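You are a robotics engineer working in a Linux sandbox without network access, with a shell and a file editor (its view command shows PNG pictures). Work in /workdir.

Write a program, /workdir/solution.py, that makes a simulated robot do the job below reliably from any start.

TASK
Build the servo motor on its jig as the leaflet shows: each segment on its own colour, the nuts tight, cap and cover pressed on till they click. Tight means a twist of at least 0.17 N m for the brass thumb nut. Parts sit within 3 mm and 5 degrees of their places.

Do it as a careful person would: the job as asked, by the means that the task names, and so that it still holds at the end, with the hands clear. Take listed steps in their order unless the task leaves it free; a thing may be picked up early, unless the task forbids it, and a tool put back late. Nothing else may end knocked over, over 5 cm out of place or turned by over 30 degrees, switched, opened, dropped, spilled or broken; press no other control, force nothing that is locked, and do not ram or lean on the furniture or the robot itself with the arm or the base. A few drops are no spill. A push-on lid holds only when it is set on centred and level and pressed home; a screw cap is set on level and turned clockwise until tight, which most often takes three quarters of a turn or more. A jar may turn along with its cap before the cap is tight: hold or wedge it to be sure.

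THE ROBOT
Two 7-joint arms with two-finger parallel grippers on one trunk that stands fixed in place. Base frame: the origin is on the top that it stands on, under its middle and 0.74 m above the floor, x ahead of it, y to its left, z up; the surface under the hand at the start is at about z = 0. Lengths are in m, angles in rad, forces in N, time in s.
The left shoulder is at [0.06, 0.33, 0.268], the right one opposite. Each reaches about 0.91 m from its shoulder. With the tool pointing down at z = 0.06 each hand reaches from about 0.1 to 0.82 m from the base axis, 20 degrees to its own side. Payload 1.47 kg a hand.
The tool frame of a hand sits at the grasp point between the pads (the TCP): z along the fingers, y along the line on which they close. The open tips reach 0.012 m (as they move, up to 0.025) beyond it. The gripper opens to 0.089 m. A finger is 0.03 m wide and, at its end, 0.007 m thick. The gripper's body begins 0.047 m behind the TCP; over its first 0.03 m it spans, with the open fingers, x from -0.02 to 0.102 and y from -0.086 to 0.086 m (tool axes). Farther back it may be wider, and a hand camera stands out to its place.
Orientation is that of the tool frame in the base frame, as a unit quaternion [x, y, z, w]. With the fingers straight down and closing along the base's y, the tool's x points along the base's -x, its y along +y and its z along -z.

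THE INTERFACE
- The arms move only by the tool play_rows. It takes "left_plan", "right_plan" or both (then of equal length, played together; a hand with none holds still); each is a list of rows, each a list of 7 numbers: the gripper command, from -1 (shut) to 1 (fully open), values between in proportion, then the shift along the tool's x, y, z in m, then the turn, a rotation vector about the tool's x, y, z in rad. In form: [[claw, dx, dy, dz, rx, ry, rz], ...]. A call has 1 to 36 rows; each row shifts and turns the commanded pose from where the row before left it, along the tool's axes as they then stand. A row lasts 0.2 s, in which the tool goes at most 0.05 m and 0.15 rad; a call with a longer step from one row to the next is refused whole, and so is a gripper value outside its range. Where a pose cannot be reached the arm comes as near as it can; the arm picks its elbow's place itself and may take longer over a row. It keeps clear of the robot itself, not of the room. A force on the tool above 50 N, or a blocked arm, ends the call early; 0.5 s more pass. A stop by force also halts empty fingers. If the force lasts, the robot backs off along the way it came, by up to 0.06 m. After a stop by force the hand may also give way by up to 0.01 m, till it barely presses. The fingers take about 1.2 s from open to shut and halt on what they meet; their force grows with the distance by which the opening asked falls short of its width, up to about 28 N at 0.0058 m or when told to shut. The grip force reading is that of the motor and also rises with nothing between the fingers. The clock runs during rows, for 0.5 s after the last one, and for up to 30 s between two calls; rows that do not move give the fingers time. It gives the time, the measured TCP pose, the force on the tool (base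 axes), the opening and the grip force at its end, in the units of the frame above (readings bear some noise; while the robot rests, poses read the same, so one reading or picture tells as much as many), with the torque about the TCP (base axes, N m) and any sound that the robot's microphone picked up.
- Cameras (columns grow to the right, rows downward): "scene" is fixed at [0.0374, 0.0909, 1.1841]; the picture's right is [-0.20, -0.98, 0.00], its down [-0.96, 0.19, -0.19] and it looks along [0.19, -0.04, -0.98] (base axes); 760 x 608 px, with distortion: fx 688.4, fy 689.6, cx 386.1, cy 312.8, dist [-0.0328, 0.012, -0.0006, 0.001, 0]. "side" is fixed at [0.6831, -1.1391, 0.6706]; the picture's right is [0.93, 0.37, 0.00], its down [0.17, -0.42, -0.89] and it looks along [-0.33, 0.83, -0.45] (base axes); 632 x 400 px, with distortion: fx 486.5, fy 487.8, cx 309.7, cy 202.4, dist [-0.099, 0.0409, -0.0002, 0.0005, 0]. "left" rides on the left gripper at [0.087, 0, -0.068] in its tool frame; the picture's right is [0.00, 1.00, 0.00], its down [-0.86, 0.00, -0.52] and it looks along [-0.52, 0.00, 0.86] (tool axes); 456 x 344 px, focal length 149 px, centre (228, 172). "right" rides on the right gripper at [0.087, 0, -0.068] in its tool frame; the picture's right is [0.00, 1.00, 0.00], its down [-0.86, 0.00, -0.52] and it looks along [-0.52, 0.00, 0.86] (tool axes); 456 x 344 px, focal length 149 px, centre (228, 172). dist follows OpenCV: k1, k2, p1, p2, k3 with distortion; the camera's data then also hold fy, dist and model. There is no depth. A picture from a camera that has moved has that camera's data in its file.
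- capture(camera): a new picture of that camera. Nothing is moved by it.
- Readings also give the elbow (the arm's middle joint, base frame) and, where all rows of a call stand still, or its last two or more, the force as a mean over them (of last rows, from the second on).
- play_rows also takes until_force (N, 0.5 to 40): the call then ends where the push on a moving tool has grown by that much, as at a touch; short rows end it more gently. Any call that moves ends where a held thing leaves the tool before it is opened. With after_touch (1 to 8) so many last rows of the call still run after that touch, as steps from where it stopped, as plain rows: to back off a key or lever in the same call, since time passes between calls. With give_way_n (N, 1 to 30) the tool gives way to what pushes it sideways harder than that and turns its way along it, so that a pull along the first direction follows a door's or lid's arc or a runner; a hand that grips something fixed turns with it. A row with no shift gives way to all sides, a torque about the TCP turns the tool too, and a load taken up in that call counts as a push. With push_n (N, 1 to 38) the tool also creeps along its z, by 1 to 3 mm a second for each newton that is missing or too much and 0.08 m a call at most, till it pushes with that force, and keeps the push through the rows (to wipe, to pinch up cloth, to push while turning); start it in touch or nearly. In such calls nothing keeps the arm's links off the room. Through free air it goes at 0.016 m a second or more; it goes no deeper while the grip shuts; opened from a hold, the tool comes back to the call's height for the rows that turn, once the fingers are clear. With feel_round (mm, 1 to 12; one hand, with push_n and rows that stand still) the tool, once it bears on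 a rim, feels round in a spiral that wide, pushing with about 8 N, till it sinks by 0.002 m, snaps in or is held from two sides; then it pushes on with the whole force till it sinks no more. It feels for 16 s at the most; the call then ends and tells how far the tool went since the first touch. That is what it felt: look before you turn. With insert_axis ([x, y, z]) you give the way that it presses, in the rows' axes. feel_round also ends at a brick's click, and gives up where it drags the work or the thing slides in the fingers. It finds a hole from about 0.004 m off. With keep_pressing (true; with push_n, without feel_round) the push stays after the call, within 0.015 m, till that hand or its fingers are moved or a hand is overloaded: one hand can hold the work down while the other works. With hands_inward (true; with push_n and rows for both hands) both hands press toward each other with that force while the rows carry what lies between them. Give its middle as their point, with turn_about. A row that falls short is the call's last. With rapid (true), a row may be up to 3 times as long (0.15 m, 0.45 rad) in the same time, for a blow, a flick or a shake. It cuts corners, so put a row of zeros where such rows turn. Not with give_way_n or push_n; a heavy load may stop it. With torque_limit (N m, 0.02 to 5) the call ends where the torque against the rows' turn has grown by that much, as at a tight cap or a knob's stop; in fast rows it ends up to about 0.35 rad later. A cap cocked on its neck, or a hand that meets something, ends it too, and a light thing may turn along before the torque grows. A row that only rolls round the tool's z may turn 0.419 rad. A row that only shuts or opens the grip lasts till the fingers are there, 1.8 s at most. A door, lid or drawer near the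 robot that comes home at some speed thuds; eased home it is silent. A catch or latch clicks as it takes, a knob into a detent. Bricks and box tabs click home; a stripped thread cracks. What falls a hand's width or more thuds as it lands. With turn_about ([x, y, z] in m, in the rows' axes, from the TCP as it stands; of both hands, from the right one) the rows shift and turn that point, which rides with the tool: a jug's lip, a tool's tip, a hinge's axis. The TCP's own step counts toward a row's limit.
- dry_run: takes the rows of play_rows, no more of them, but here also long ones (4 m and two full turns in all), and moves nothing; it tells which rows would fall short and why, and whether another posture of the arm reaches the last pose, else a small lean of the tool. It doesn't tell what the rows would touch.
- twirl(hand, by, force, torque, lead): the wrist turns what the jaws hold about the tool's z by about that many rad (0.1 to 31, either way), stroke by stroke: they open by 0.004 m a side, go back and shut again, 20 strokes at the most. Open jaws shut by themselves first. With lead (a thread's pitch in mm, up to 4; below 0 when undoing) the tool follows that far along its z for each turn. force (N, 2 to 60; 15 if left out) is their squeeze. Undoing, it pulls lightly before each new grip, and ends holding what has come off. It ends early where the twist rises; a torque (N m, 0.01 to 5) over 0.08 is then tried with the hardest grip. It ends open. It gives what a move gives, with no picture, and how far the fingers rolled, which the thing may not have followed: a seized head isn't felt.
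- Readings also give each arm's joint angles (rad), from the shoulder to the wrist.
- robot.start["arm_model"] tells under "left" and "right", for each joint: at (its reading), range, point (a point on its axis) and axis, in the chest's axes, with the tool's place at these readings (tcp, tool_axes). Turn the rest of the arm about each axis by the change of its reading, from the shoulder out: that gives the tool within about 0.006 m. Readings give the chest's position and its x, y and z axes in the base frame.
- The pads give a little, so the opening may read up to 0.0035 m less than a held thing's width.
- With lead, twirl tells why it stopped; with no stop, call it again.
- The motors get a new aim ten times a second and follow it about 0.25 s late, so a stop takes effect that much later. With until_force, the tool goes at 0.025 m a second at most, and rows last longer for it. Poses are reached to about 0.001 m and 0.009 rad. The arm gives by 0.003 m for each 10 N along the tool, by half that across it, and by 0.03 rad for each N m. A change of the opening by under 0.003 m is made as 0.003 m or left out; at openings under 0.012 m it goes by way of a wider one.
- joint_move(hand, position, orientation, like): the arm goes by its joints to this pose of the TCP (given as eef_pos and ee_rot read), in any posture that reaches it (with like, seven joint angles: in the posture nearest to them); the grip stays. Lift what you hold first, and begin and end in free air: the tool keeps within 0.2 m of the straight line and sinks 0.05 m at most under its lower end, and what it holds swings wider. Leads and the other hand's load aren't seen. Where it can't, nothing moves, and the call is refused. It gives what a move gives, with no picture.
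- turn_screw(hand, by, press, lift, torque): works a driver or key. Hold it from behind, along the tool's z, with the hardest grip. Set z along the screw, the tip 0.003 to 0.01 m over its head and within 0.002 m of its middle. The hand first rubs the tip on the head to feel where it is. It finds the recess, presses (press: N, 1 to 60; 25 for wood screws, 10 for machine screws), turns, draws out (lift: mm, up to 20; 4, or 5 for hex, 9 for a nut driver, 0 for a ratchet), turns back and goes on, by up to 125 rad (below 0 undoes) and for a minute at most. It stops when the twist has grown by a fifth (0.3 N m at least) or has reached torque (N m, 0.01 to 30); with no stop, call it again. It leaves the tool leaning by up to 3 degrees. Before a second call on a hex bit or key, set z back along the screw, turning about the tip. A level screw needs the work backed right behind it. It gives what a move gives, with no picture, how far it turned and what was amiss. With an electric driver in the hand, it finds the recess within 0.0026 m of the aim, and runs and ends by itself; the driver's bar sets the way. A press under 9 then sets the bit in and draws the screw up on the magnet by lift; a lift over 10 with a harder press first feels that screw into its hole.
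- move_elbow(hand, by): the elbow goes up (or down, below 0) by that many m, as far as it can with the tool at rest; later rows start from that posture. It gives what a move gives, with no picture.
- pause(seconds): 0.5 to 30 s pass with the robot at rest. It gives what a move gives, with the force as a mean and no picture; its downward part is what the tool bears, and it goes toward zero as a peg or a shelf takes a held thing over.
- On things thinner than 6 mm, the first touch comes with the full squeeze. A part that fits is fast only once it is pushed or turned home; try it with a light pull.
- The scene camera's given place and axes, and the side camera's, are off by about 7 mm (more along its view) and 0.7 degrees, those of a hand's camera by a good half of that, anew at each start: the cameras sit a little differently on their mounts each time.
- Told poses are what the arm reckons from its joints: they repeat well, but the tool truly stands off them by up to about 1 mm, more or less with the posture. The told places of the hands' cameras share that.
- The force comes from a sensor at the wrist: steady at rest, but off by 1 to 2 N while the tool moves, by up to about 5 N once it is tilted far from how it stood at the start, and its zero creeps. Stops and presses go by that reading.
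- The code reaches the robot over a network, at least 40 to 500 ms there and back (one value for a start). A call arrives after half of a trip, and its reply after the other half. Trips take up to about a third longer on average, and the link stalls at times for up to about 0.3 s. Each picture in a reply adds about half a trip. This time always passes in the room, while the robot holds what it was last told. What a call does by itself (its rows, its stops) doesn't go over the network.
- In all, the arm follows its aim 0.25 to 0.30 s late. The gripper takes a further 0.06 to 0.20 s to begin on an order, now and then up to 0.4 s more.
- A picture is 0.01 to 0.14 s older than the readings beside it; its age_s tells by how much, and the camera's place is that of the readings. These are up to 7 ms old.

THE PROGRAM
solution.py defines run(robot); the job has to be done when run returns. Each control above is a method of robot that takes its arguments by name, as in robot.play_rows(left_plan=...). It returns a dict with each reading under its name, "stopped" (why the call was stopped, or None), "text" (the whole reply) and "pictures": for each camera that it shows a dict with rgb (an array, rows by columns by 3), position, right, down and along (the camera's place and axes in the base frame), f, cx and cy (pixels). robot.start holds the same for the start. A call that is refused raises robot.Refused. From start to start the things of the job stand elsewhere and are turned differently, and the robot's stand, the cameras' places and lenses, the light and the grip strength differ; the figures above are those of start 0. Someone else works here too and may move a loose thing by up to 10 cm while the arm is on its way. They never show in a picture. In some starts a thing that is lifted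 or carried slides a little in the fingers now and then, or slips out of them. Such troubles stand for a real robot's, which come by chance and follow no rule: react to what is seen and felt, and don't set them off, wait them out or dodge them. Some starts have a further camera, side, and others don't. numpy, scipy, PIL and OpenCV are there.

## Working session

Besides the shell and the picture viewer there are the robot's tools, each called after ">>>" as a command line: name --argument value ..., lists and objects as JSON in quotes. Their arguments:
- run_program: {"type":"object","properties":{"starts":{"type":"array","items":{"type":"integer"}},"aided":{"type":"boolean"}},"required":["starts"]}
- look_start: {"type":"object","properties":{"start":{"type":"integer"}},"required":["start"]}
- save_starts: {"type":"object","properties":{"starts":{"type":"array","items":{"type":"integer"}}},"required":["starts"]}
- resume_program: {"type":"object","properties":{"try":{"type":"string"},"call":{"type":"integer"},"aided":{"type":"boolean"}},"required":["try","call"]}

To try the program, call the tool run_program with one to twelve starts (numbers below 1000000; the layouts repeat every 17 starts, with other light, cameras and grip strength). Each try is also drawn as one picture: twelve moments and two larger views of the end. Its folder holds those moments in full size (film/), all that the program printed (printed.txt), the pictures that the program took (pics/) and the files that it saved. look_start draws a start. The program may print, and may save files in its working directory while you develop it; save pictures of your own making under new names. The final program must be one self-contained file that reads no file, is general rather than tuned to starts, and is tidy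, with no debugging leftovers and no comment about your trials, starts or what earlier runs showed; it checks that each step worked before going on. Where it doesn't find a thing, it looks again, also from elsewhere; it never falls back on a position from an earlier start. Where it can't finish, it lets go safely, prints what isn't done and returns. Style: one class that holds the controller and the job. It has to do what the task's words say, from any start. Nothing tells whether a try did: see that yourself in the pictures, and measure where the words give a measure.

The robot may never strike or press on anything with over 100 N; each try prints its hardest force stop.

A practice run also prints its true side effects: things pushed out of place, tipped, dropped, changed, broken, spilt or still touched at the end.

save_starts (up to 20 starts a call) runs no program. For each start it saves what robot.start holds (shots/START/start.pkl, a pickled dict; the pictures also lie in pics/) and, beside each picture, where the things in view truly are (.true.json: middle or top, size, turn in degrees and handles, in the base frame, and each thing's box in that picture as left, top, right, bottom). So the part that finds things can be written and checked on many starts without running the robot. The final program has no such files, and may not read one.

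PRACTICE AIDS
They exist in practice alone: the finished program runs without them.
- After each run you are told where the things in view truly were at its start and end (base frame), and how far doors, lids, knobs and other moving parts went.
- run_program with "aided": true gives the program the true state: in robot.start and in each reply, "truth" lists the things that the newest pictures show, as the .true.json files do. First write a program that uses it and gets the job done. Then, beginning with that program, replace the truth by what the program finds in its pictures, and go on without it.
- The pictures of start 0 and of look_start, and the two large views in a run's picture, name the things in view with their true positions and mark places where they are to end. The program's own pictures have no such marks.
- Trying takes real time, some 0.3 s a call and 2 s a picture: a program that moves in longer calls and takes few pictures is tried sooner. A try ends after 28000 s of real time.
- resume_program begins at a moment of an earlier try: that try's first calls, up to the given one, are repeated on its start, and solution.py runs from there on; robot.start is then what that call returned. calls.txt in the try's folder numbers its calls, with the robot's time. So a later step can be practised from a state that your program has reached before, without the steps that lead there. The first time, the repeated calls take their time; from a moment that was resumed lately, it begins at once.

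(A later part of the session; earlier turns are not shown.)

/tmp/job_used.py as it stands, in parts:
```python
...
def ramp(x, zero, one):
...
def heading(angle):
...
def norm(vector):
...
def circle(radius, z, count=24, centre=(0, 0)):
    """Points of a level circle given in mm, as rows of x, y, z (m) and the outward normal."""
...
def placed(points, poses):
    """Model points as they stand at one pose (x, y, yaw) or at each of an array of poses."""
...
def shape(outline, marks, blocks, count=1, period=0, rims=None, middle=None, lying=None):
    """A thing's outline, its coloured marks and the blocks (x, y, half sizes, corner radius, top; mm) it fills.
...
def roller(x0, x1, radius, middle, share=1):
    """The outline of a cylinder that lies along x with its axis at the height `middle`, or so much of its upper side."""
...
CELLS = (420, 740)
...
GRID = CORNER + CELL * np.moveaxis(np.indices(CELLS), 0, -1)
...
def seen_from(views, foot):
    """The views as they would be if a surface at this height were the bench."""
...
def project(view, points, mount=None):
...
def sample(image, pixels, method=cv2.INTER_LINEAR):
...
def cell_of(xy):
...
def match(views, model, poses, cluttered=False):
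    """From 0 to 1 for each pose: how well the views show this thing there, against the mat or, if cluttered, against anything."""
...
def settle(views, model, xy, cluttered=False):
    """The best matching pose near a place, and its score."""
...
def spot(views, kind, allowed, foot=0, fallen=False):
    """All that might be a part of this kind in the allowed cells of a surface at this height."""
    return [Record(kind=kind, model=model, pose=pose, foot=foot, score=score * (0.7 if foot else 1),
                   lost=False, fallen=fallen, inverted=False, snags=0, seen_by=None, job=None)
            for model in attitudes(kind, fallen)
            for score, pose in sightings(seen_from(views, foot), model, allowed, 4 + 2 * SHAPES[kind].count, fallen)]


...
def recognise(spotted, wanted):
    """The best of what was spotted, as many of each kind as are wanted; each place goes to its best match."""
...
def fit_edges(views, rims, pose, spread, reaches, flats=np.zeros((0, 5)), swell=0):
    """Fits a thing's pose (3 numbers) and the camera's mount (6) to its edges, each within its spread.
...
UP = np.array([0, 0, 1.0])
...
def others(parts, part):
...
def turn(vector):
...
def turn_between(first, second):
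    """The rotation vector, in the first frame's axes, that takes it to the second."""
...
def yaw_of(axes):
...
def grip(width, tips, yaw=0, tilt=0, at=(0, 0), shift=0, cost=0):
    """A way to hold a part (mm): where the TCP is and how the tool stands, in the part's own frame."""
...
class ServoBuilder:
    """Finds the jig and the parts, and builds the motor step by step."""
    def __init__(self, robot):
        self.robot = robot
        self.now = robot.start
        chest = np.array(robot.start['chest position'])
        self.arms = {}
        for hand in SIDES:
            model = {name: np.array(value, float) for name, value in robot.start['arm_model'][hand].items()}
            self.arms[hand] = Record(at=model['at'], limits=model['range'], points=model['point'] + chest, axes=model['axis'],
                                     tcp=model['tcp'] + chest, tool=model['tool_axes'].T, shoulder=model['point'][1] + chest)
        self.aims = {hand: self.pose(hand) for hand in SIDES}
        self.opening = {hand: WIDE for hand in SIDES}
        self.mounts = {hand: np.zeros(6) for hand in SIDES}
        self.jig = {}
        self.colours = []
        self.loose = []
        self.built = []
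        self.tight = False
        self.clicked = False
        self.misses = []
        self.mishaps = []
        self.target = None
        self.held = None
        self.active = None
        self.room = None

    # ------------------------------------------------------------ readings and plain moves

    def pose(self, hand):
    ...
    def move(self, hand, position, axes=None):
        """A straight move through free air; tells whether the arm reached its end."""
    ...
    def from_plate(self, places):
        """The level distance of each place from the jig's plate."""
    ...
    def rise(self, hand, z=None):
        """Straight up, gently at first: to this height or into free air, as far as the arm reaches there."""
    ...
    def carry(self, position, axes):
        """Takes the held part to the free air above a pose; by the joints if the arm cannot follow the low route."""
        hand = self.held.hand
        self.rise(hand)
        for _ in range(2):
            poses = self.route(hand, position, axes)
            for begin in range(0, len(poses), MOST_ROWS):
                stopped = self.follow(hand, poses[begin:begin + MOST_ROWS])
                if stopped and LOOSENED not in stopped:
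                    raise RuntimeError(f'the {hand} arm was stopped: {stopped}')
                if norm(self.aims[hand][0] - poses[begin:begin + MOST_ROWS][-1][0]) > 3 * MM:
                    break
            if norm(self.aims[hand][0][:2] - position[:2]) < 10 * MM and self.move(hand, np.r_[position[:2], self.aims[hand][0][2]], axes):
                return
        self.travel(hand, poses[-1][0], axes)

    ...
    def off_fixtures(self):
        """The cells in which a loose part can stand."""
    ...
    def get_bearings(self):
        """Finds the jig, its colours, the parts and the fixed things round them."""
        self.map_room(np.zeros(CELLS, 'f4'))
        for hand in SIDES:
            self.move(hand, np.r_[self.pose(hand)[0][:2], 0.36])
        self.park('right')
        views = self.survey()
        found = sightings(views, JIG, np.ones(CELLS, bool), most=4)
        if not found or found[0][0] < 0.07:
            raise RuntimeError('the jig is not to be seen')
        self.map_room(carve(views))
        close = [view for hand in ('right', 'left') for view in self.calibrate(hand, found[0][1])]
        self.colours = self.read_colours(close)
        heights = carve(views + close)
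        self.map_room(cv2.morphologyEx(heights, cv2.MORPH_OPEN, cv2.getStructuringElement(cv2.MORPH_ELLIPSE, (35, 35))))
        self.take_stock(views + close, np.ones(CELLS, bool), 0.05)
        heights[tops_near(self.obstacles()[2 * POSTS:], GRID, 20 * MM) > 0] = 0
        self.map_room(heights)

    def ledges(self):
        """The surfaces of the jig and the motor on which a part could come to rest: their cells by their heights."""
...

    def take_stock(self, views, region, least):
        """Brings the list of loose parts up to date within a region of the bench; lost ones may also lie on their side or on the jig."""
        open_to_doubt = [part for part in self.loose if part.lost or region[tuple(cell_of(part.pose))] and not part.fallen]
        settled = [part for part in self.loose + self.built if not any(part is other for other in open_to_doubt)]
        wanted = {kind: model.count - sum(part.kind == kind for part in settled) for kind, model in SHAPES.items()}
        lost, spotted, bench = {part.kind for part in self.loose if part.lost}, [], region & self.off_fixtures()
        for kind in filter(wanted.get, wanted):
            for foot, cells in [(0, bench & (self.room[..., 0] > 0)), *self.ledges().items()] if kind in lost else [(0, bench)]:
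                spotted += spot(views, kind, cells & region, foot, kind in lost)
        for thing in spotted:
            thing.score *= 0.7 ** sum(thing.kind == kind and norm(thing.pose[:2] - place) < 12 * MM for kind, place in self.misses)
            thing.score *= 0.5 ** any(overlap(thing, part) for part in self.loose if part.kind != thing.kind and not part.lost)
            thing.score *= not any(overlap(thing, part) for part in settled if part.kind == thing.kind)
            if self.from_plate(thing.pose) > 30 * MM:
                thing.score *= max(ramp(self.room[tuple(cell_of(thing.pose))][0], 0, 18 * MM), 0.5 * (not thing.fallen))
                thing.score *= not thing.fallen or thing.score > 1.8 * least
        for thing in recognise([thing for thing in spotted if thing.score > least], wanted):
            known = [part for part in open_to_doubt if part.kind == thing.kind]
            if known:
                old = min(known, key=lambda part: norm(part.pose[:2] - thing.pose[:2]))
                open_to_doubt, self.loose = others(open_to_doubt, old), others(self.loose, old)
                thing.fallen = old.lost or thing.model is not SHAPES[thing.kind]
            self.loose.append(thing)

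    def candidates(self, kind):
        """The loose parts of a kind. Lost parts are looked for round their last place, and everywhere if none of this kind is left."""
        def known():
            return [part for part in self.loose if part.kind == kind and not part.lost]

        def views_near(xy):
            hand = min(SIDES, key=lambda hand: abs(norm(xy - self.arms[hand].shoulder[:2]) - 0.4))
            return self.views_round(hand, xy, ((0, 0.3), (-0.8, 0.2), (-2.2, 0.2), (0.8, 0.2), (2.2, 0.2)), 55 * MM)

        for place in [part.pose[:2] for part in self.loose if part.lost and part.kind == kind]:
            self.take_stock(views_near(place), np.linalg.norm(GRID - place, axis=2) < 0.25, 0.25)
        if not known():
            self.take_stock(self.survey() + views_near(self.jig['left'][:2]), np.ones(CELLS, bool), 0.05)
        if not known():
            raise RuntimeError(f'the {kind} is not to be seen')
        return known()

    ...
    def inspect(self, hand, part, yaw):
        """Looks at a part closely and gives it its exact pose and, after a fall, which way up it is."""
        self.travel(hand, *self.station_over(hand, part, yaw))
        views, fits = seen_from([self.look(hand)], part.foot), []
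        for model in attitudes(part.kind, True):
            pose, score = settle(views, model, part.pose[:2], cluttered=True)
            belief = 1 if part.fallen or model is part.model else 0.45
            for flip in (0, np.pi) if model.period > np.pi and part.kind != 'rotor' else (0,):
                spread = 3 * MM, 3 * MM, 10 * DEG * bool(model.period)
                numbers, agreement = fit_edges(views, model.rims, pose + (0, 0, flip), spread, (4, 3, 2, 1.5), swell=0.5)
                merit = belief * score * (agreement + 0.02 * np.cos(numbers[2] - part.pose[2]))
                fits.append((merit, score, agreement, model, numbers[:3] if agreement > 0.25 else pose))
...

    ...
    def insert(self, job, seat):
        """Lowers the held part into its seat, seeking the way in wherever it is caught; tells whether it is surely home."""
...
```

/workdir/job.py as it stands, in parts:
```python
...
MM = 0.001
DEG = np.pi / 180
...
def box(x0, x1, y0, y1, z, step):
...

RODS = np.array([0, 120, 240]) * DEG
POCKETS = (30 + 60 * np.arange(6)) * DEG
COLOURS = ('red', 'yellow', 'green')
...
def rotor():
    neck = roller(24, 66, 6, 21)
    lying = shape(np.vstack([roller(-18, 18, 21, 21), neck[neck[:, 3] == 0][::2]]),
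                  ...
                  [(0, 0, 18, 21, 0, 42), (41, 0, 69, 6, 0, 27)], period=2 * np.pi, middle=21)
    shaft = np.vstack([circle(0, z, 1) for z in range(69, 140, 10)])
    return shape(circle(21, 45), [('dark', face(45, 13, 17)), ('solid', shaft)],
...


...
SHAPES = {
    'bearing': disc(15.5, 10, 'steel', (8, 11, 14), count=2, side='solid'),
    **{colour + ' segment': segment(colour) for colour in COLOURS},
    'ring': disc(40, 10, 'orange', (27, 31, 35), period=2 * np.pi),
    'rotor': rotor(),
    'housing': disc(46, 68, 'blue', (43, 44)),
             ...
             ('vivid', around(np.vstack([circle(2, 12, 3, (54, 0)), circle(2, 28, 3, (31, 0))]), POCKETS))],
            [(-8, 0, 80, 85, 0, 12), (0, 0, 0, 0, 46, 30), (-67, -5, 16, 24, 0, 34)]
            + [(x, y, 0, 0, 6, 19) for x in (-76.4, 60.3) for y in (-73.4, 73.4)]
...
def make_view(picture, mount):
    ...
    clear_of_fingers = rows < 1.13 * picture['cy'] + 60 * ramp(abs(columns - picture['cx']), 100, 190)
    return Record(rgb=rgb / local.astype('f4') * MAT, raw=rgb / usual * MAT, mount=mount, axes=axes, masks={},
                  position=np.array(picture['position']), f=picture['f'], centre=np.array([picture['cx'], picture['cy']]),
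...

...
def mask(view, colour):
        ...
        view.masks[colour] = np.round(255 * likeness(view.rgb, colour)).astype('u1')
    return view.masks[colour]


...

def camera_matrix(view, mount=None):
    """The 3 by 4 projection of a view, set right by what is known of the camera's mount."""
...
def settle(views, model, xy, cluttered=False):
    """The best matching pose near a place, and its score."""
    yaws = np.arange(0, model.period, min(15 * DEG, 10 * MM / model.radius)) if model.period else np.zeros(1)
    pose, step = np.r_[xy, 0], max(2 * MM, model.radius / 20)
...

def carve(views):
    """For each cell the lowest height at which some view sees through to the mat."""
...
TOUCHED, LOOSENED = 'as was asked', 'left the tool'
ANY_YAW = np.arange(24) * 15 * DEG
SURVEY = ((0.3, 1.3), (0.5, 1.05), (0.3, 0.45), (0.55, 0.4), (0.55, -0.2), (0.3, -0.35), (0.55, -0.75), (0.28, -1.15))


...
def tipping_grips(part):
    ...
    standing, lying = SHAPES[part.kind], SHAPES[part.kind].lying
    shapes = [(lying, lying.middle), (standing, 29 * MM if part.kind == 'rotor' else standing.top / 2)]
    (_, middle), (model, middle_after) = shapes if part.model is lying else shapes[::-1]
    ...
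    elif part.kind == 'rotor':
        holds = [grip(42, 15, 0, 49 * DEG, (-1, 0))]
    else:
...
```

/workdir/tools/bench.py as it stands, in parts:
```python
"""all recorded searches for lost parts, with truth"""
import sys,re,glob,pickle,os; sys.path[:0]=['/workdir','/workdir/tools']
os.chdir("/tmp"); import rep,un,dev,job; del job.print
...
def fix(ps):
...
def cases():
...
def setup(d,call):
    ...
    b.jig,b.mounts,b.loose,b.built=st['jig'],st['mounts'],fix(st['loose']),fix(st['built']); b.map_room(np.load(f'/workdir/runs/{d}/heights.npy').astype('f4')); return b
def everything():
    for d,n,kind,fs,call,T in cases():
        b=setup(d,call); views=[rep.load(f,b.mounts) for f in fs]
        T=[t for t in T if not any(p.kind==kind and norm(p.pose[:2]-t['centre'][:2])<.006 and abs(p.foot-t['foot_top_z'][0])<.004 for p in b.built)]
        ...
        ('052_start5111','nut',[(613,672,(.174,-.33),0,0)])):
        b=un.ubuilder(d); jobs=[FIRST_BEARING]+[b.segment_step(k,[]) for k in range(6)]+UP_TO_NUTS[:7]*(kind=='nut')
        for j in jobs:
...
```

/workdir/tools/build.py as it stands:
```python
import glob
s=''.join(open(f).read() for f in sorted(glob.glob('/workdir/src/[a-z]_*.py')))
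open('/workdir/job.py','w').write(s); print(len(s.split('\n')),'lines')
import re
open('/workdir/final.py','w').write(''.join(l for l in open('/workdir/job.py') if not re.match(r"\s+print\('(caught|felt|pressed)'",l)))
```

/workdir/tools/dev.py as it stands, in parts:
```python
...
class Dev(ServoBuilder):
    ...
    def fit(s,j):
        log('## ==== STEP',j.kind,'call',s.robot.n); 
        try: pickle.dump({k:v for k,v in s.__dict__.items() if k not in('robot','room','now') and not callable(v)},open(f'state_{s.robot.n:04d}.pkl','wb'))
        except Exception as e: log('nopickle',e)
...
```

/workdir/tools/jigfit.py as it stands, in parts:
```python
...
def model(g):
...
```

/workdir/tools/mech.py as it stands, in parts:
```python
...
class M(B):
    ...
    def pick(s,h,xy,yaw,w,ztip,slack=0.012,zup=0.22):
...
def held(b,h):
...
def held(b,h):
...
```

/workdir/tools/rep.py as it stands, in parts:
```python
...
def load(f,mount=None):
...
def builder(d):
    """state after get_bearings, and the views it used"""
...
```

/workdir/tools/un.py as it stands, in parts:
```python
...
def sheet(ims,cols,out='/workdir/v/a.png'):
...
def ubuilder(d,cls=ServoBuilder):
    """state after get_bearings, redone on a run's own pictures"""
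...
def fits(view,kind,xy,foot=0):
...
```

View /workdir/v/a.png

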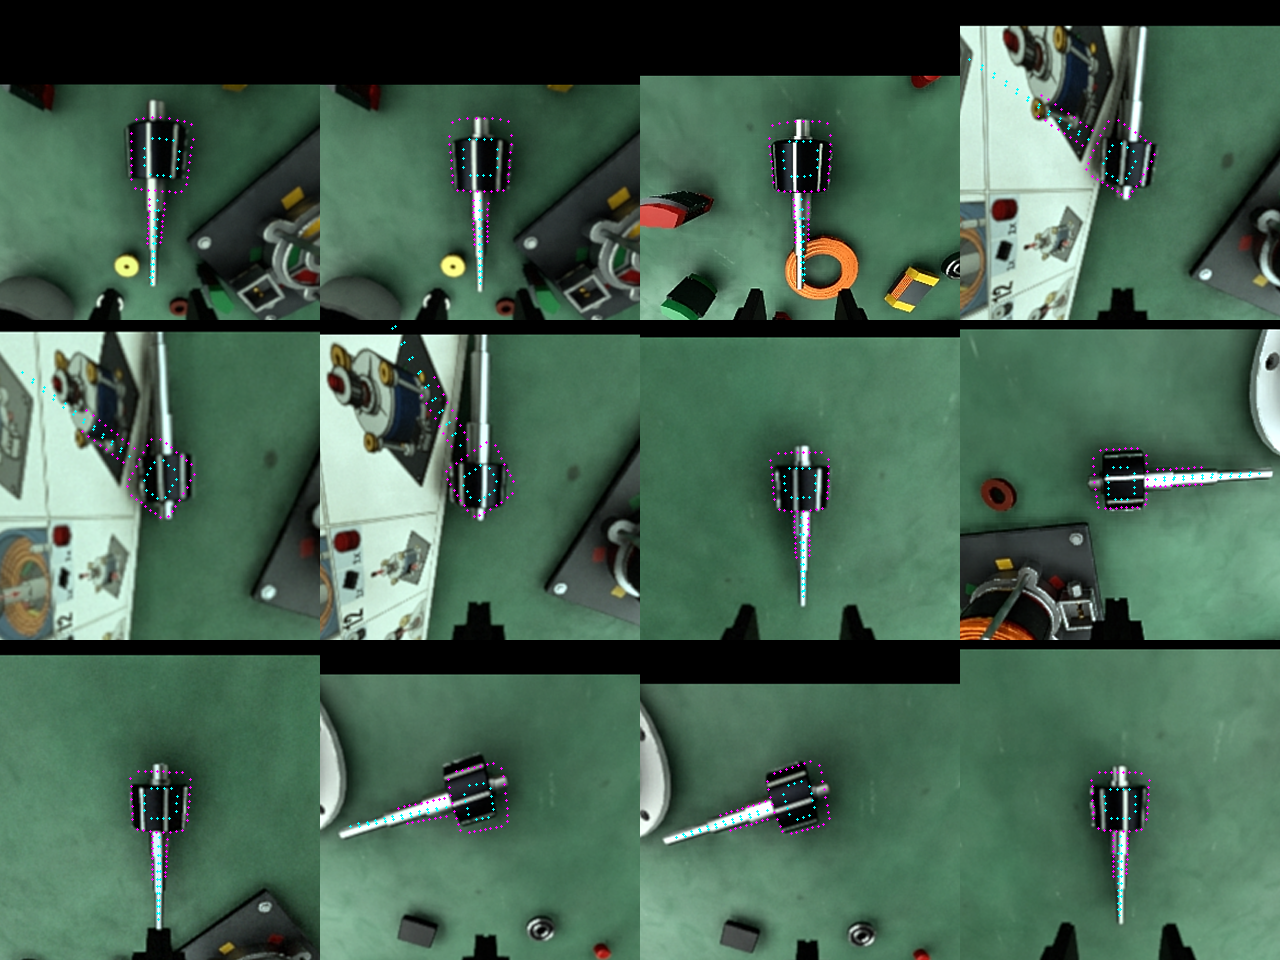

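```bash
cd /workdir && cat > /tmp/r2.py <<'E'
import sys; sys.path[:0]=['/workdir/tools']
from bench import *
C=[(rep.load(f),xy,t) for f,xy,t in pickle.load(open('/tmp/rot.pkl','rb'))]
def mk(x0,x1,rn,end,mark,rb=21):
    neck,shaft=roller(22,62,rn,21),roller(68,end,4,21)
    o=np.vstack([roller(x0,x1,rb,21),neck[neck[:,3]==0][::2],shaft[shaft[:,3]==0][::3]])
    return shape(o,[('dark',roller(x0+6,x1-6,21,21,0.5)),(mark,box(26,104,-1,1,26,8))],[(0,0,18,21,0,42),(41,0,69,6,0,27)],period=2*np.pi,middle=21)
for a in ((-18,18,6,70,'solid'),(-14,16,6,70,'solid'),(-14,16,6,100,'solid'),(-14,16,5,100,'solid'),(-12,16,5,100,'solid'),(-10,16,5,100,'solid'),(-12,18,5,100,'solid'),(-12,16,5,100,'light'),(-12,16,5,100,'solid',20)):
    m=mk(*a); R=[]
    for v,xy,t in C:
        p,s=settle([v],m,xy,True); n,ag=fit_edges([v],m.rims,p,(3*MM,3*MM,10*DEG),(4,3,2,1.5),swell=.5)
        e=(n[:2]+.0405*heading(n[2])-t['centre'][:2]); R.append((s,ag,e@heading(n[2])*1000,e@heading(n[2]+np.pi/2)*1000))
    R=np.array(R); print(a,'med',np.median(R,0),'min',R.min(0)[:2],'bad',(np.hypot(*R[:,2:].T)>10).sum())
E
python3 /tmp/r2.py; cat > /tmp/c1.py <<'E'
import sys; sys.path[:0]=['/workdir/tools']
from bench import *
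ims=[]; C=[]
for f in sorted(glob.glob('/workdir/runs/0[45]*/log.txt')):
    d=f.split('/')[-2]; k=0
    for l in open(f,errors='ignore'):
        m=re.match(r'## fallen cap call (\d+) lying \[([^\]]*)\]',l)
        if m and 'LOST' not in l:
            fs=glob.glob(f'/workdir/runs/{d}/{int(m[1]):04d}_look.png'); p=np.array([float(x) for x in m[2].split()])*(MM,MM,DEG); k+=1
            if not fs or k>(2 if '6001' in d else 8): continue
            v=rep.load(fs[0]); C.append((fs[0],p))
            def prof(p):
                pts=np.array([[(x*MM,y*MM,(7.8+np.sqrt(7.8**2-y*y))*MM,0,0) for x in np.linspace(-4.5,4.5,7)] for y in np.linspace(-6,6,7)])
                I=sample(v.raw[...,0],project(v,placed(pts.reshape(-1,5),p))[None]).reshape(7,7); return I.mean(1).std()/I.mean()
            g=np.linspace(-.014,.014,130); X,Y=np.meshgrid(g,g); P=placed(np.c_[X.ravel(),Y.ravel(),np.full(X.size,.013),0*X.ravel(),0*X.ravel()],p)
            im=np.clip(sample(v.raw,project(v,P).reshape(130,130,2),cv2.INTER_CUBIC)[...,::-1]*1.3,0,255).astype('u1').copy()
            cv2.putText(im,f'{prof(p):.3f} {prof(p+(0,0,np.pi/2)):.3f}',(2,12),0,.45,(255,255,255),1); cv2.putText(im,d[9:],(2,125),0,.4,(255,255,255),1); ims.append(im)
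pickle.dump(C,open('/tmp/cap.pkl','wb')); rep.sheet(ims,9)
E
python3 /tmp/c1.py
```

```text
(-18, 18, 6, 70, 'solid') med [ 0.49  0.59 -5.53  0.44] min [0.33 0.36] bad 2
(-14, 16, 6, 70, 'solid') med [ 0.6   0.68 -3.44  0.82] min [0.39 0.42] bad 2
(-14, 16, 6, 100, 'solid') med [ 0.64  0.64 -3.5   1.11] min [0.38 0.28] bad 3
(-14, 16, 5, 100, 'solid') med [ 0.64  0.65 -3.26  0.58] min [0.35 0.36] bad 3
(-12, 16, 5, 100, 'solid') med [ 0.66  0.64 -4.34  0.14] min [0.38 0.27] bad 3
(-10, 16, 5, 100, 'solid') med [ 0.65  0.62 -4.21  0.45] min [0.37 0.19] bad 1
(-12, 18, 5, 100, 'solid') med [ 0.64  0.63 -5.25  0.68] min [0.38 0.32] bad 3
(-12, 16, 5, 100, 'light') med [ 0.62  0.66 -4.34  0.07] min [0.35 0.35] bad 2
(-12, 16, 5, 100, 'solid', 20) med [ 0.64  0.63 -4.48 -0.02] min [0.41 0.3 ] bad 2
```

View /workdir/v/a.png

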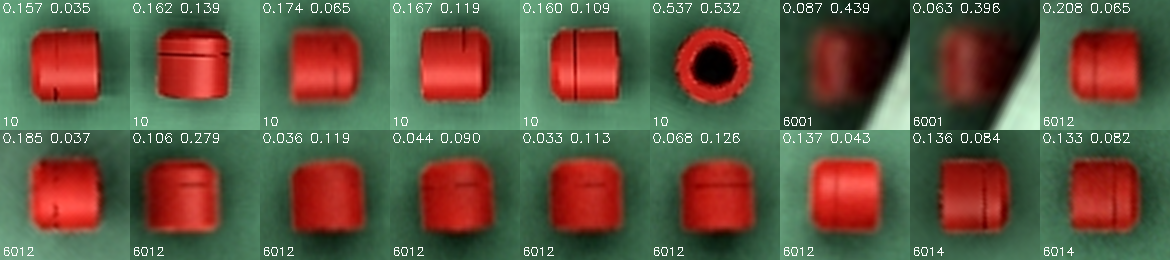

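```bash
cd /workdir && cp -r src src_v7 && python3 - <<'E'
import sys; sys.path.insert(0,'/workdir/tools'); from ed import sub
sub('a',
("    neck = roller(24, 66, 6, 21)","    shaft = np.vstack([circle(0, z, 1)"),
'''    sides = np.vstack([roller(20, 62, 5, 21), roller(66, 100, 4, 21)])
    lying = shape(np.vstack([roller(-15, 15, 21, 21), sides[sides[:, 3] == 0][::2]]),
                  [('dark', roller(-9, 9, 21, 21, 0.5)), ('solid', box(24, 104, -1, 1, 26, 8))],
                  [(0, 0, 15, 21, 0, 42), (43, 0, 70, 6, 0, 27)], period=2 * np.pi, middle=21)
''',
"(0, 0, 0, 0, 46, 30), (-67, -5, 16, 24, 0, 34)]","(0, 0, 0, 0, 46, 33), (-67, -5, 16, 24, 0, 33)]")
sub('b',
"mount=mount, axes=axes, masks={},","mount=mount, axes=axes, masks={}, shown=None,",
"    return view.masks[colour]\n","    return view.masks[colour] if view.shown is None else view.masks[colour] & view.shown\n",
"def camera_matrix(view, mount=None):",
'''def blank_out(views, parts):
    """The views without the colours of these parts, which then cannot be taken for anything else."""
    rounds, solids, blanked = heading(ANY_YAW + 0.1).T, [], []
    for part in parts:
        for x, y, half_x, half_y, radius, top in part.model.blocks:
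            rim = (x, y) + np.sign(rounds) * (half_x, half_y) + radius * rounds
            solids.append(placed(np.vstack([np.c_[rim, np.full(len(rim), part.foot + z), rounds] for z in (0, top)]), part.pose)[:, :3])
    for view in views:
        shown = np.full(view.weight.shape, 255, 'u1')
        for solid in solids:
            if ((solid - view.position) @ view.axes[2]).min() > 20 * MM:
                cv2.fillConvexPoly(shown, cv2.convexHull(project(view, solid).round().astype('i4')), 0)
        blanked.append(Record(**{**vars(view), 'shown': shown}))
    return blanked


def camera_matrix(view, mount=None):''',
"min(15 * DEG, 10 * MM / model.radius)","min(15 * DEG, 8 * MM / model.radius)",
"def carve(views):",
'''def true_to_shading(view, pose):
    """The pose of the cap on its side, whose outline is nearly square, turned so that its shading changes across its axis."""
    steps, poses = np.linspace(-6, 6, 7), pose + np.outer((0, np.pi / 2), (0, 0, 1))
    points = np.array([(0.75 * x, y, 7.8 + np.sqrt(7.8 ** 2 - y ** 2), 0, 0) for y in steps for x in steps]) * MM
    profiles = sample(view.raw, project(view, placed(points, poses)))[..., 0].reshape(2, 7, 7).mean(2)
    return poses[np.argmax([np.polyval(np.polyfit(steps, profile, 2), steps).std() for profile in profiles])]


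def carve(views):''')
sub('a',"RODS = np.array([0, 120, 240]) * DEG\n","ANY_YAW = np.arange(24) * 15 * DEG\nRODS = np.array([0, 120, 240]) * DEG\n")
sub('c',"ANY_YAW = np.arange(24) * 15 * DEG\n","",
"29 * MM if part.kind == 'rotor'","26.5 * MM if part.kind == 'rotor'",
"grip(42, 15, 0, 49 * DEG, (-1, 0))","grip(42, 15, 0, 49 * DEG, (-3, 0))")
E
python3 tools/build.py; python3 - <<'E'
import sys; sys.path[:0]=['/workdir/tools']
from bench import *
print([int(abs(true_to_shading(rep.load(f),p)[2]-p[2])>1) for f,p in pickle.load(open('/tmp/cap.pkl','rb'))])
m=SHAPES['rotor'].lying; print(m.radius,len(m.outline))
for f,xy,t in pickle.load(open('/tmp/rot.pkl','rb')):
    v=rep.load(f); o=un.fits(v,'rotor',xy); n=np.array(o[1][4])*(MM,MM,DEG); e=(n[:2]+.043*heading(n[2])-t['centre'][:2]); print(o[0][1],o[0][3],'L',o[1][1],o[1][3],np.array([e@heading(n[2]),e@heading(n[2]+np.pi/2)])*1000)
E
```

```text
1624 lines
[0, 1, 0, 0, 0, 0, 1, 1, 0, 0, 1, 1, 1, 1, 1, 0, 0, 0]
0.09781515447232318 59
0.42 0.27 L 0.68 0.75 [-0.04 -0.55]
0.31 0.25 L 0.72 0.63 [1. 0.]
0.32 0.15 L 0.61 0.53 [ 1.28 -0.71]
0.38 0.19 L 0.59 0.44 [0.5  1.35]
0.45 0.21 L 0.71 0.78 [ 0.6  -2.15]
0.39 0.44 L 0.4 0.46 [79.38  7.85]
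0.41 0.44 L 0.41 0.39 [16.04 32.47]
0.28 0.29 L 0.4 0.62 [ 0.28 -0.41]
0.35 0.29 L 0.64 0.69 [-0. -0.]
0.36 0.4 L 0.75 0.77 [-0.08  1.5 ]
0.41 0.38 L 0.68 0.66 [-0.14 -0.05]
0.13 0.31 L 0.74 0.81 [-1.01  1.84]
0.45 0.25 L 0.75 0.78 [-1.09  0.85]
0.38 0.44 L 0.56 0.63 [-0.98  1.77]
```

```bash
cd /workdir && python3 - <<'E'
import sys; sys.path.insert(0,'/workdir/tools'); from ed import sub
sub('d',"        self.room = None\n","        self.room = None\n        self.background = []\n",
'''        hand = self.held.hand
        self.rise(hand)
        for _ in range(2):
''','''        hand = self.held.hand
        self.rise(hand)
        here, stand = self.aims[hand]
        level = turn(UP * (yaw_of(stand) - yaw_of(axes))) @ axes
        if norm(turn_between(stand, level)) > 0.04:
            self.move(hand, here + UP * 30 * MM, level)
        for _ in range(2):
''')
sub('e',
"        self.take_stock(views + close, np.ones(CELLS, bool), 0.05)\n",
"        self.take_stock(views + close, np.ones(CELLS, bool), 0.05)\n        self.background = blank_out(views + close, self.loose)\n",
("    def take_stock(self, views, region, least):","    def candidates(self, kind):"),
'''    def credit(self, thing):
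        """The score of something that was spotted, less what speaks against it; what was there all along is no lost part."""
        score = thing.score * 0.7 ** sum(thing.kind == kind and norm(thing.pose[:2] - place) < 12 * MM for kind, place in self.misses)
        if thing.fallen and score > 0.1:
            score -= 0.8 * settle(seen_from(self.background, thing.foot), thing.model, thing.pose[:2], cluttered=True)[1]
        if self.from_plate(thing.pose) > 30 * MM:
            score *= 0.5 + ramp(self.room[tuple(cell_of(thing.pose))][0], 0, 18 * MM) / 2
        return score

    def take_stock(self, views, region, least):
        """Brings the list of loose parts up to date within a region of the bench; lost ones may also lie on their side or on the jig."""
        in_doubt = [part for part in self.loose if part.lost or region[tuple(cell_of(part.pose))] and not part.fallen
                    and match(views, part.model, part.pose[None], cluttered=True)[0] < 0.15]
        settled = [part for part in self.loose + self.built if not any(part is other for other in in_doubt)]
        wanted = {kind: model.count - sum(part.kind == kind for part in settled) for kind, model in SHAPES.items()}
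        lost, spotted = {part.kind for part in self.loose if part.lost}, []
        for foot, cells in [(0, self.off_fixtures()), *self.ledges().items()]:
            rest = blank_out(views, [part for part in settled if part.foot + part.model.top > foot + 5 * MM])
            for kind in lost if foot else filter(wanted.get, wanted):
                spotted += spot(rest, kind, cells & region, foot, kind in lost)
        for thing in spotted:
            thing.score = self.credit(thing)
        for thing in recognise([thing for thing in spotted if thing.score > least], wanted):
            known = [part for part in in_doubt if part.kind == thing.kind]
            if known:
                old = min(known, key=lambda part: norm(part.pose[:2] - thing.pose[:2]))
                in_doubt, self.loose = others(in_doubt, old), others(self.loose, old)
                thing.fallen = old.lost or thing.model is not SHAPES[thing.kind]
            self.loose.append(thing)

''',
"            belief = 1 if part.fallen","            pose = true_to_shading(views[0], pose) if model is SHAPES['cap'].lying else pose\n            belief = 1 if part.fallen")
sub('b',"score=score * (0.7 if foot else 1),","score=score,")
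s=open('/workdir/tools/bench.py').read()
s=s.replace("def everything():\n    for d,n,kind,fs,call,T in cases():\n        b=setup(d,call);","""BG={}
def background(d):
    if d not in BG:
        BG.clear(); BG[d]=blank_out(rep.builder(d)[1],fix(pickle.load(open(sorted(glob.glob(f'/workdir/runs/{d}/state_*.pkl'))[0],'rb'))['loose']))
    return BG[d]
def everything(pick=lambda d:True):
    for d,n,kind,fs,call,T in cases():
        if not pick(d): continue
        b=setup(d,call); b.background=background(d);""").replace("        b=un.ubuilder(d); jobs=","        if not pick(d): continue\n        b=un.ubuilder(d); jobs=")
open('/workdir/tools/bench.py','w').write(s)
s=open('/workdir/tools/dev.py').read().replace("if k not in('robot','room','now')","if k not in('robot','room','now','background')")
open('/workdir/tools/dev.py','w').write(s)
E
python3 tools/build.py; cat > tools/b5.py <<'E'
"""search benchmark: best right / close / ghost score (raw>credited) per recorded search"""
import sys; sys.path.insert(0,'/workdir/tools')
from bench import *
import time
half=int(sys.argv[1]); res=[]
for name,b,kind,views,T in everything(lambda d:int(d[-1])%2==half and (len(sys.argv)<3 or re.search(sys.argv[2],d))):
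    if not views or not T and kind!='nut': continue
    t0=time.time()
    centre=np.mean([v.position[:2] for v in views],0); local=len(views)<7; reg=np.linalg.norm(GRID-centre,axis=2)<(.25 if local else 9)
    if not any(p.kind==kind and p.lost for p in b.loose):
        mine=[p for p in b.loose if p.kind==kind]
        if mine: min(mine,key=lambda p:match(views,p.model,p.pose[None],True)[0] if reg[tuple(cell_of(p.pose))] else .1).lost=True
        else: b.loose.append(Record(kind=kind,model=SHAPES[kind],pose=np.r_[centre,0],foot=0,score=0,lost=True,fallen=True,inverted=False,snags=0,seen_by=None,job=None))
    b.misses=[]; S=[]
    def credit(t,b=b):
        c=ServoBuilder.credit(b,t); S.append((t.kind,t.model is not SHAPES[t.kind],t.foot,t.pose,t.score,c,float(b.from_plate(t.pose)))); return c
    b.credit=credit; b.take_stock(views,reg,.05)
    res.append((name,kind,len(views),[t for t in T if reg[tuple(cell_of(t[0]))]],S,time.time()-t0))
pickle.dump(res,open(f'/tmp/b5_{half}.pkl','wb'))
E
cat > tools/b5r.py <<'E'
import pickle,numpy as np,sys
for name,kind,n,T,S,t in sorted(pickle.load(open('/tmp/b5_0.pkl','rb'))+pickle.load(open('/tmp/b5_1.pkl','rb')),key=lambda r:r[0]):
    S=[s for s in S if s[0]==kind]; near=lambda s:min([np.linalg.norm(t[0]-s[3][:2]) for t in T],default=9)<(.065 if kind=='rotor' else .03)
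    f=lambda s:f"{'SL'[s[1]]}{s[2]*1000:<3.0f} {s[4]:.2f}>{s[5]:.2f}" if s else '-'*14
    r=max([s for s in S if near(s)],key=lambda s:s[5],default=None); g=max([s for s in S if not near(s)],key=lambda s:s[5],default=None)
    if kind=='nut' and not r: continue
    if len(sys.argv)>1 or (T and (not r or r[5]<.4 or r[2]>0)) or g and g[5]>.2 and kind!='nut': print(f'{name:14s}{kind[:6]:7s}{n:2d}',f(r),'ghost',f(g),g and (g[3][:2]*1000).round().astype(int).tolist(),[(round(t[1]*1000),t[2]) for t in T],round(t))
E
(python3 tools/b5.py 0 > /tmp/o0 2>&1 &); timeout 570 python3 tools/b5.py 1; cat /tmp/o0; ls /tmp/b5_*
```

```text
1637 lines
/tmp/b5_1.pkl
```

```bash
cd /workdir && while pgrep -f tools/b5.py >/dev/null; do sleep 5; done; cat /tmp/o0; python3 tools/b5r.py > /tmp/o; wc -l /tmp/o; awk '{k=substr($1,1,8) $2; c[k]++; if (c[k]<=7) print}' /tmp/o
```

```text
53 /tmp/o
047_2009_555  nut     5 L0   0.09>0.09 ghost S0   0.85>0.85 [414, -405] [(0, 0)] 3
048_2019_282  yellow  5 L12  0.69>0.62 ghost L33  0.33>0.21 [348, -183] [(7, 110), (0, 0)] 5
048_2019_439  yellow  5 L12  0.67>0.60 ghost L79  0.35>0.24 [330, -168] [(7, 110)] 5
048_2020_258  red se  5 S0   0.80>0.79 ghost S79  0.63>0.61 [283, -64] [(0, 0)] 3
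048_2020_403  red se 21 S0   0.73>0.73 ghost S79  0.28>0.22 [313, -86] [(0, 0)] 5
048_2021_415  bearin  5 S0   0.76>0.76 ghost L96  0.49>0.31 [381, -134] [(0, 0)] 4
048_2023_266  yellow  5 S0   0.55>0.28 ghost S12  0.18>0.18 [286, -81] [(-1, 147)] 3
048_2023_292  yellow  5 S0   0.68>0.34 ghost S33  0.12>0.12 [381, 23] [(-1, 143)] 3
048_2023_392  yellow  5 S0   0.69>0.35 ghost S79  0.27>0.27 [383, -26] [(-1, 143)] 2
048_2023_449  yellow 21 S0   0.49>0.25 ghost S79  0.28>0.23 [340, -27] [(-1, 143)] 7
051_2040_198  yellow  5 S0   0.83>0.83 ghost S12  0.56>0.55 [271, -69] [(0, 0)] 3
051_2047_249  yellow  5 L0   0.61>0.61 ghost S0   0.38>0.38 [422, -280] [(0, 90)] 4
051_2047_99   bearin  5 S0   0.79>0.79 ghost L12  0.49>0.48 [252, -290] [(0, 0), (0, 0)] 3
055_6001_285  red se  5 L0   0.49>0.49 ghost S79  0.46>0.42 [322, 12] [(0, 90)] 3
055_6001_689  nut     5 S12  0.43>0.40 ghost S0   0.81>0.81 [246, -154] [(0, 0)] 2
055_6001_958  pulley  5 S0   0.86>0.86 ghost L119 0.49>0.26 [320, 20] [(0, 0)] 3
055_6006_1165 spacer  5 S0   0.91>0.90 ghost L12  0.38>0.20 [416, -83] [(0, 180)] 3
055_6006_200  red se  5 L0   0.71>0.71 ghost L12  0.22>0.21 [398, -82] [(0, 0), (-5, 103)] 5
055_6006_508  nut     5 S12  0.42>0.39 ghost L0   0.35>0.33 [158, -142] [(0, 0)] 2
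055_6007_107  bearin  5 S0   0.77>0.77 ghost L12  0.54>0.43 [250, -20] [(0, 0)] 4
055_6007_263  green   5 S0   0.74>0.74 ghost S79  0.42>0.38 [310, -25] [(0, 0)] 2
055_6007_366  ring    5 S0   0.78>0.78 ghost L0   0.26>0.26 [322, 110] [(0, 180)] 2
055_6007_876  pulley  5 S0   0.86>0.86 ghost S119 0.40>0.30 [319, -72] [(0, 0)] 3
055_6009_250  yellow  5 L12  0.53>0.52 ghost S79  0.38>0.28 [340, 18] [(12, 90)] 5
055_6009_370  green   5 L33  0.37>0.28 ghost S79  0.25>0.22 [368, 32] [(19, 113)] 3
055_6009_409  green   5 L33  0.38>0.26 ghost S79  0.34>0.33 [336, 26] [(34, 90)] 3
055_6009_442  green   5 L33  0.34>0.23 ghost S79  0.41>0.40 [355, 59] [(32, 89)] 2
055_6009_502  green  21 L33  0.33>0.22 ghost S79  0.20>0.18 [376, 42] [(32, 89)] 5
055_6009_529  green   5 L33  0.32>0.20 ghost S79  0.45>0.43 [354, 61] [(28, 85)] 2
055_6009_605  green  21 L33  0.29>0.17 ghost S79  0.21>0.19 [373, 38] [(28, 85)] 5
055_6009_632  green   5 L33  0.31>0.19 ghost S79  0.44>0.42 [354, 62] [(28, 84)] 2
055_6012_327  rotor   5 L0   0.39>0.36 ghost L0   0.40>0.11 [560, -159] [(-9, 90)] 23
055_6012_380  rotor  21 L0   0.47>0.38 ghost L0   0.29>0.22 [74, 405] [(-9, 90)] 28
055_6014_1097 spacer  5 S0   0.89>0.89 ghost L105 0.38>0.29 [296, -180] [(0, 0)] 3
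055_6014_525  bearin  5 S0   0.77>0.73 ghost L33  0.48>0.42 [256, -143] [(0, 0)] 2
055_6014_551  bearin  5 S0   0.76>0.75 ghost L33  0.51>0.40 [259, -147] [(0, 0)] 3
055_6014_900  nut     5 L0   0.13>0.10 ghost S0   0.76>0.73 [324, 48] [(0, 0)] 2
055_6015_110  bearin  5 S33  0.52>0.36 ghost L33  0.48>0.13 [338, -94] [(34, 0)] 3
055_6015_170  bearin 41 S0   0.81>0.79 ghost L0   0.44>0.21 [-29, -324] [(0, 0), (0, 0), (34, 0)] 8
055_6015_198  bearin 42 S0   0.81>0.79 ghost L0   0.44>0.21 [-29, -324] [(0, 0), (0, 0), (34, 0), (0, 0)] 8
055_6015_210  bearin  5 L33  0.51>0.18 ghost L33  0.55>0.16 [225, -99] [(34, 0)] 3
055_6015_587  bearin  5 -------------- ghost L96  0.75>0.45 [309, -88] [] 3
055_6016_446  rotor  21 L0   0.50>0.50 ghost L0   0.42>0.41 [20, -415] [(-3, 90)] 28
5106_318      yellow  5 S33  0.64>0.58 ghost S79  0.37>0.31 [341, -31] [(28, 25)] 3
5106_398      yellow  5 L12  0.59>0.52 ghost S79  0.32>0.27 [359, -58] [(12, 70)] 4
5106_432      yellow  5 L0   0.68>0.68 ghost S79  0.40>0.36 [321, -56] [(0, 80)] 5
5106_512      yellow  6 L0   0.69>0.69 ghost S79  0.53>0.49 [338, -35] [(0, 90)] 5
5106_547      yellow  5 L0   0.62>0.62 ghost S12  0.32>0.32 [354, -139] [(0, 90)] 5
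5106_564      yellow 21 L0   0.61>0.61 ghost S12  0.30>0.29 [354, -140] [(0, 90)] 9
5113_288      yellow  5 L0   0.71>0.71 ghost S79  0.28>0.25 [371, -136] [(0, 90)] 3
5113_393      yellow 22 L0   0.65>0.65 ghost S0   0.29>0.29 [420, -58] [(0, 90)] 8
```

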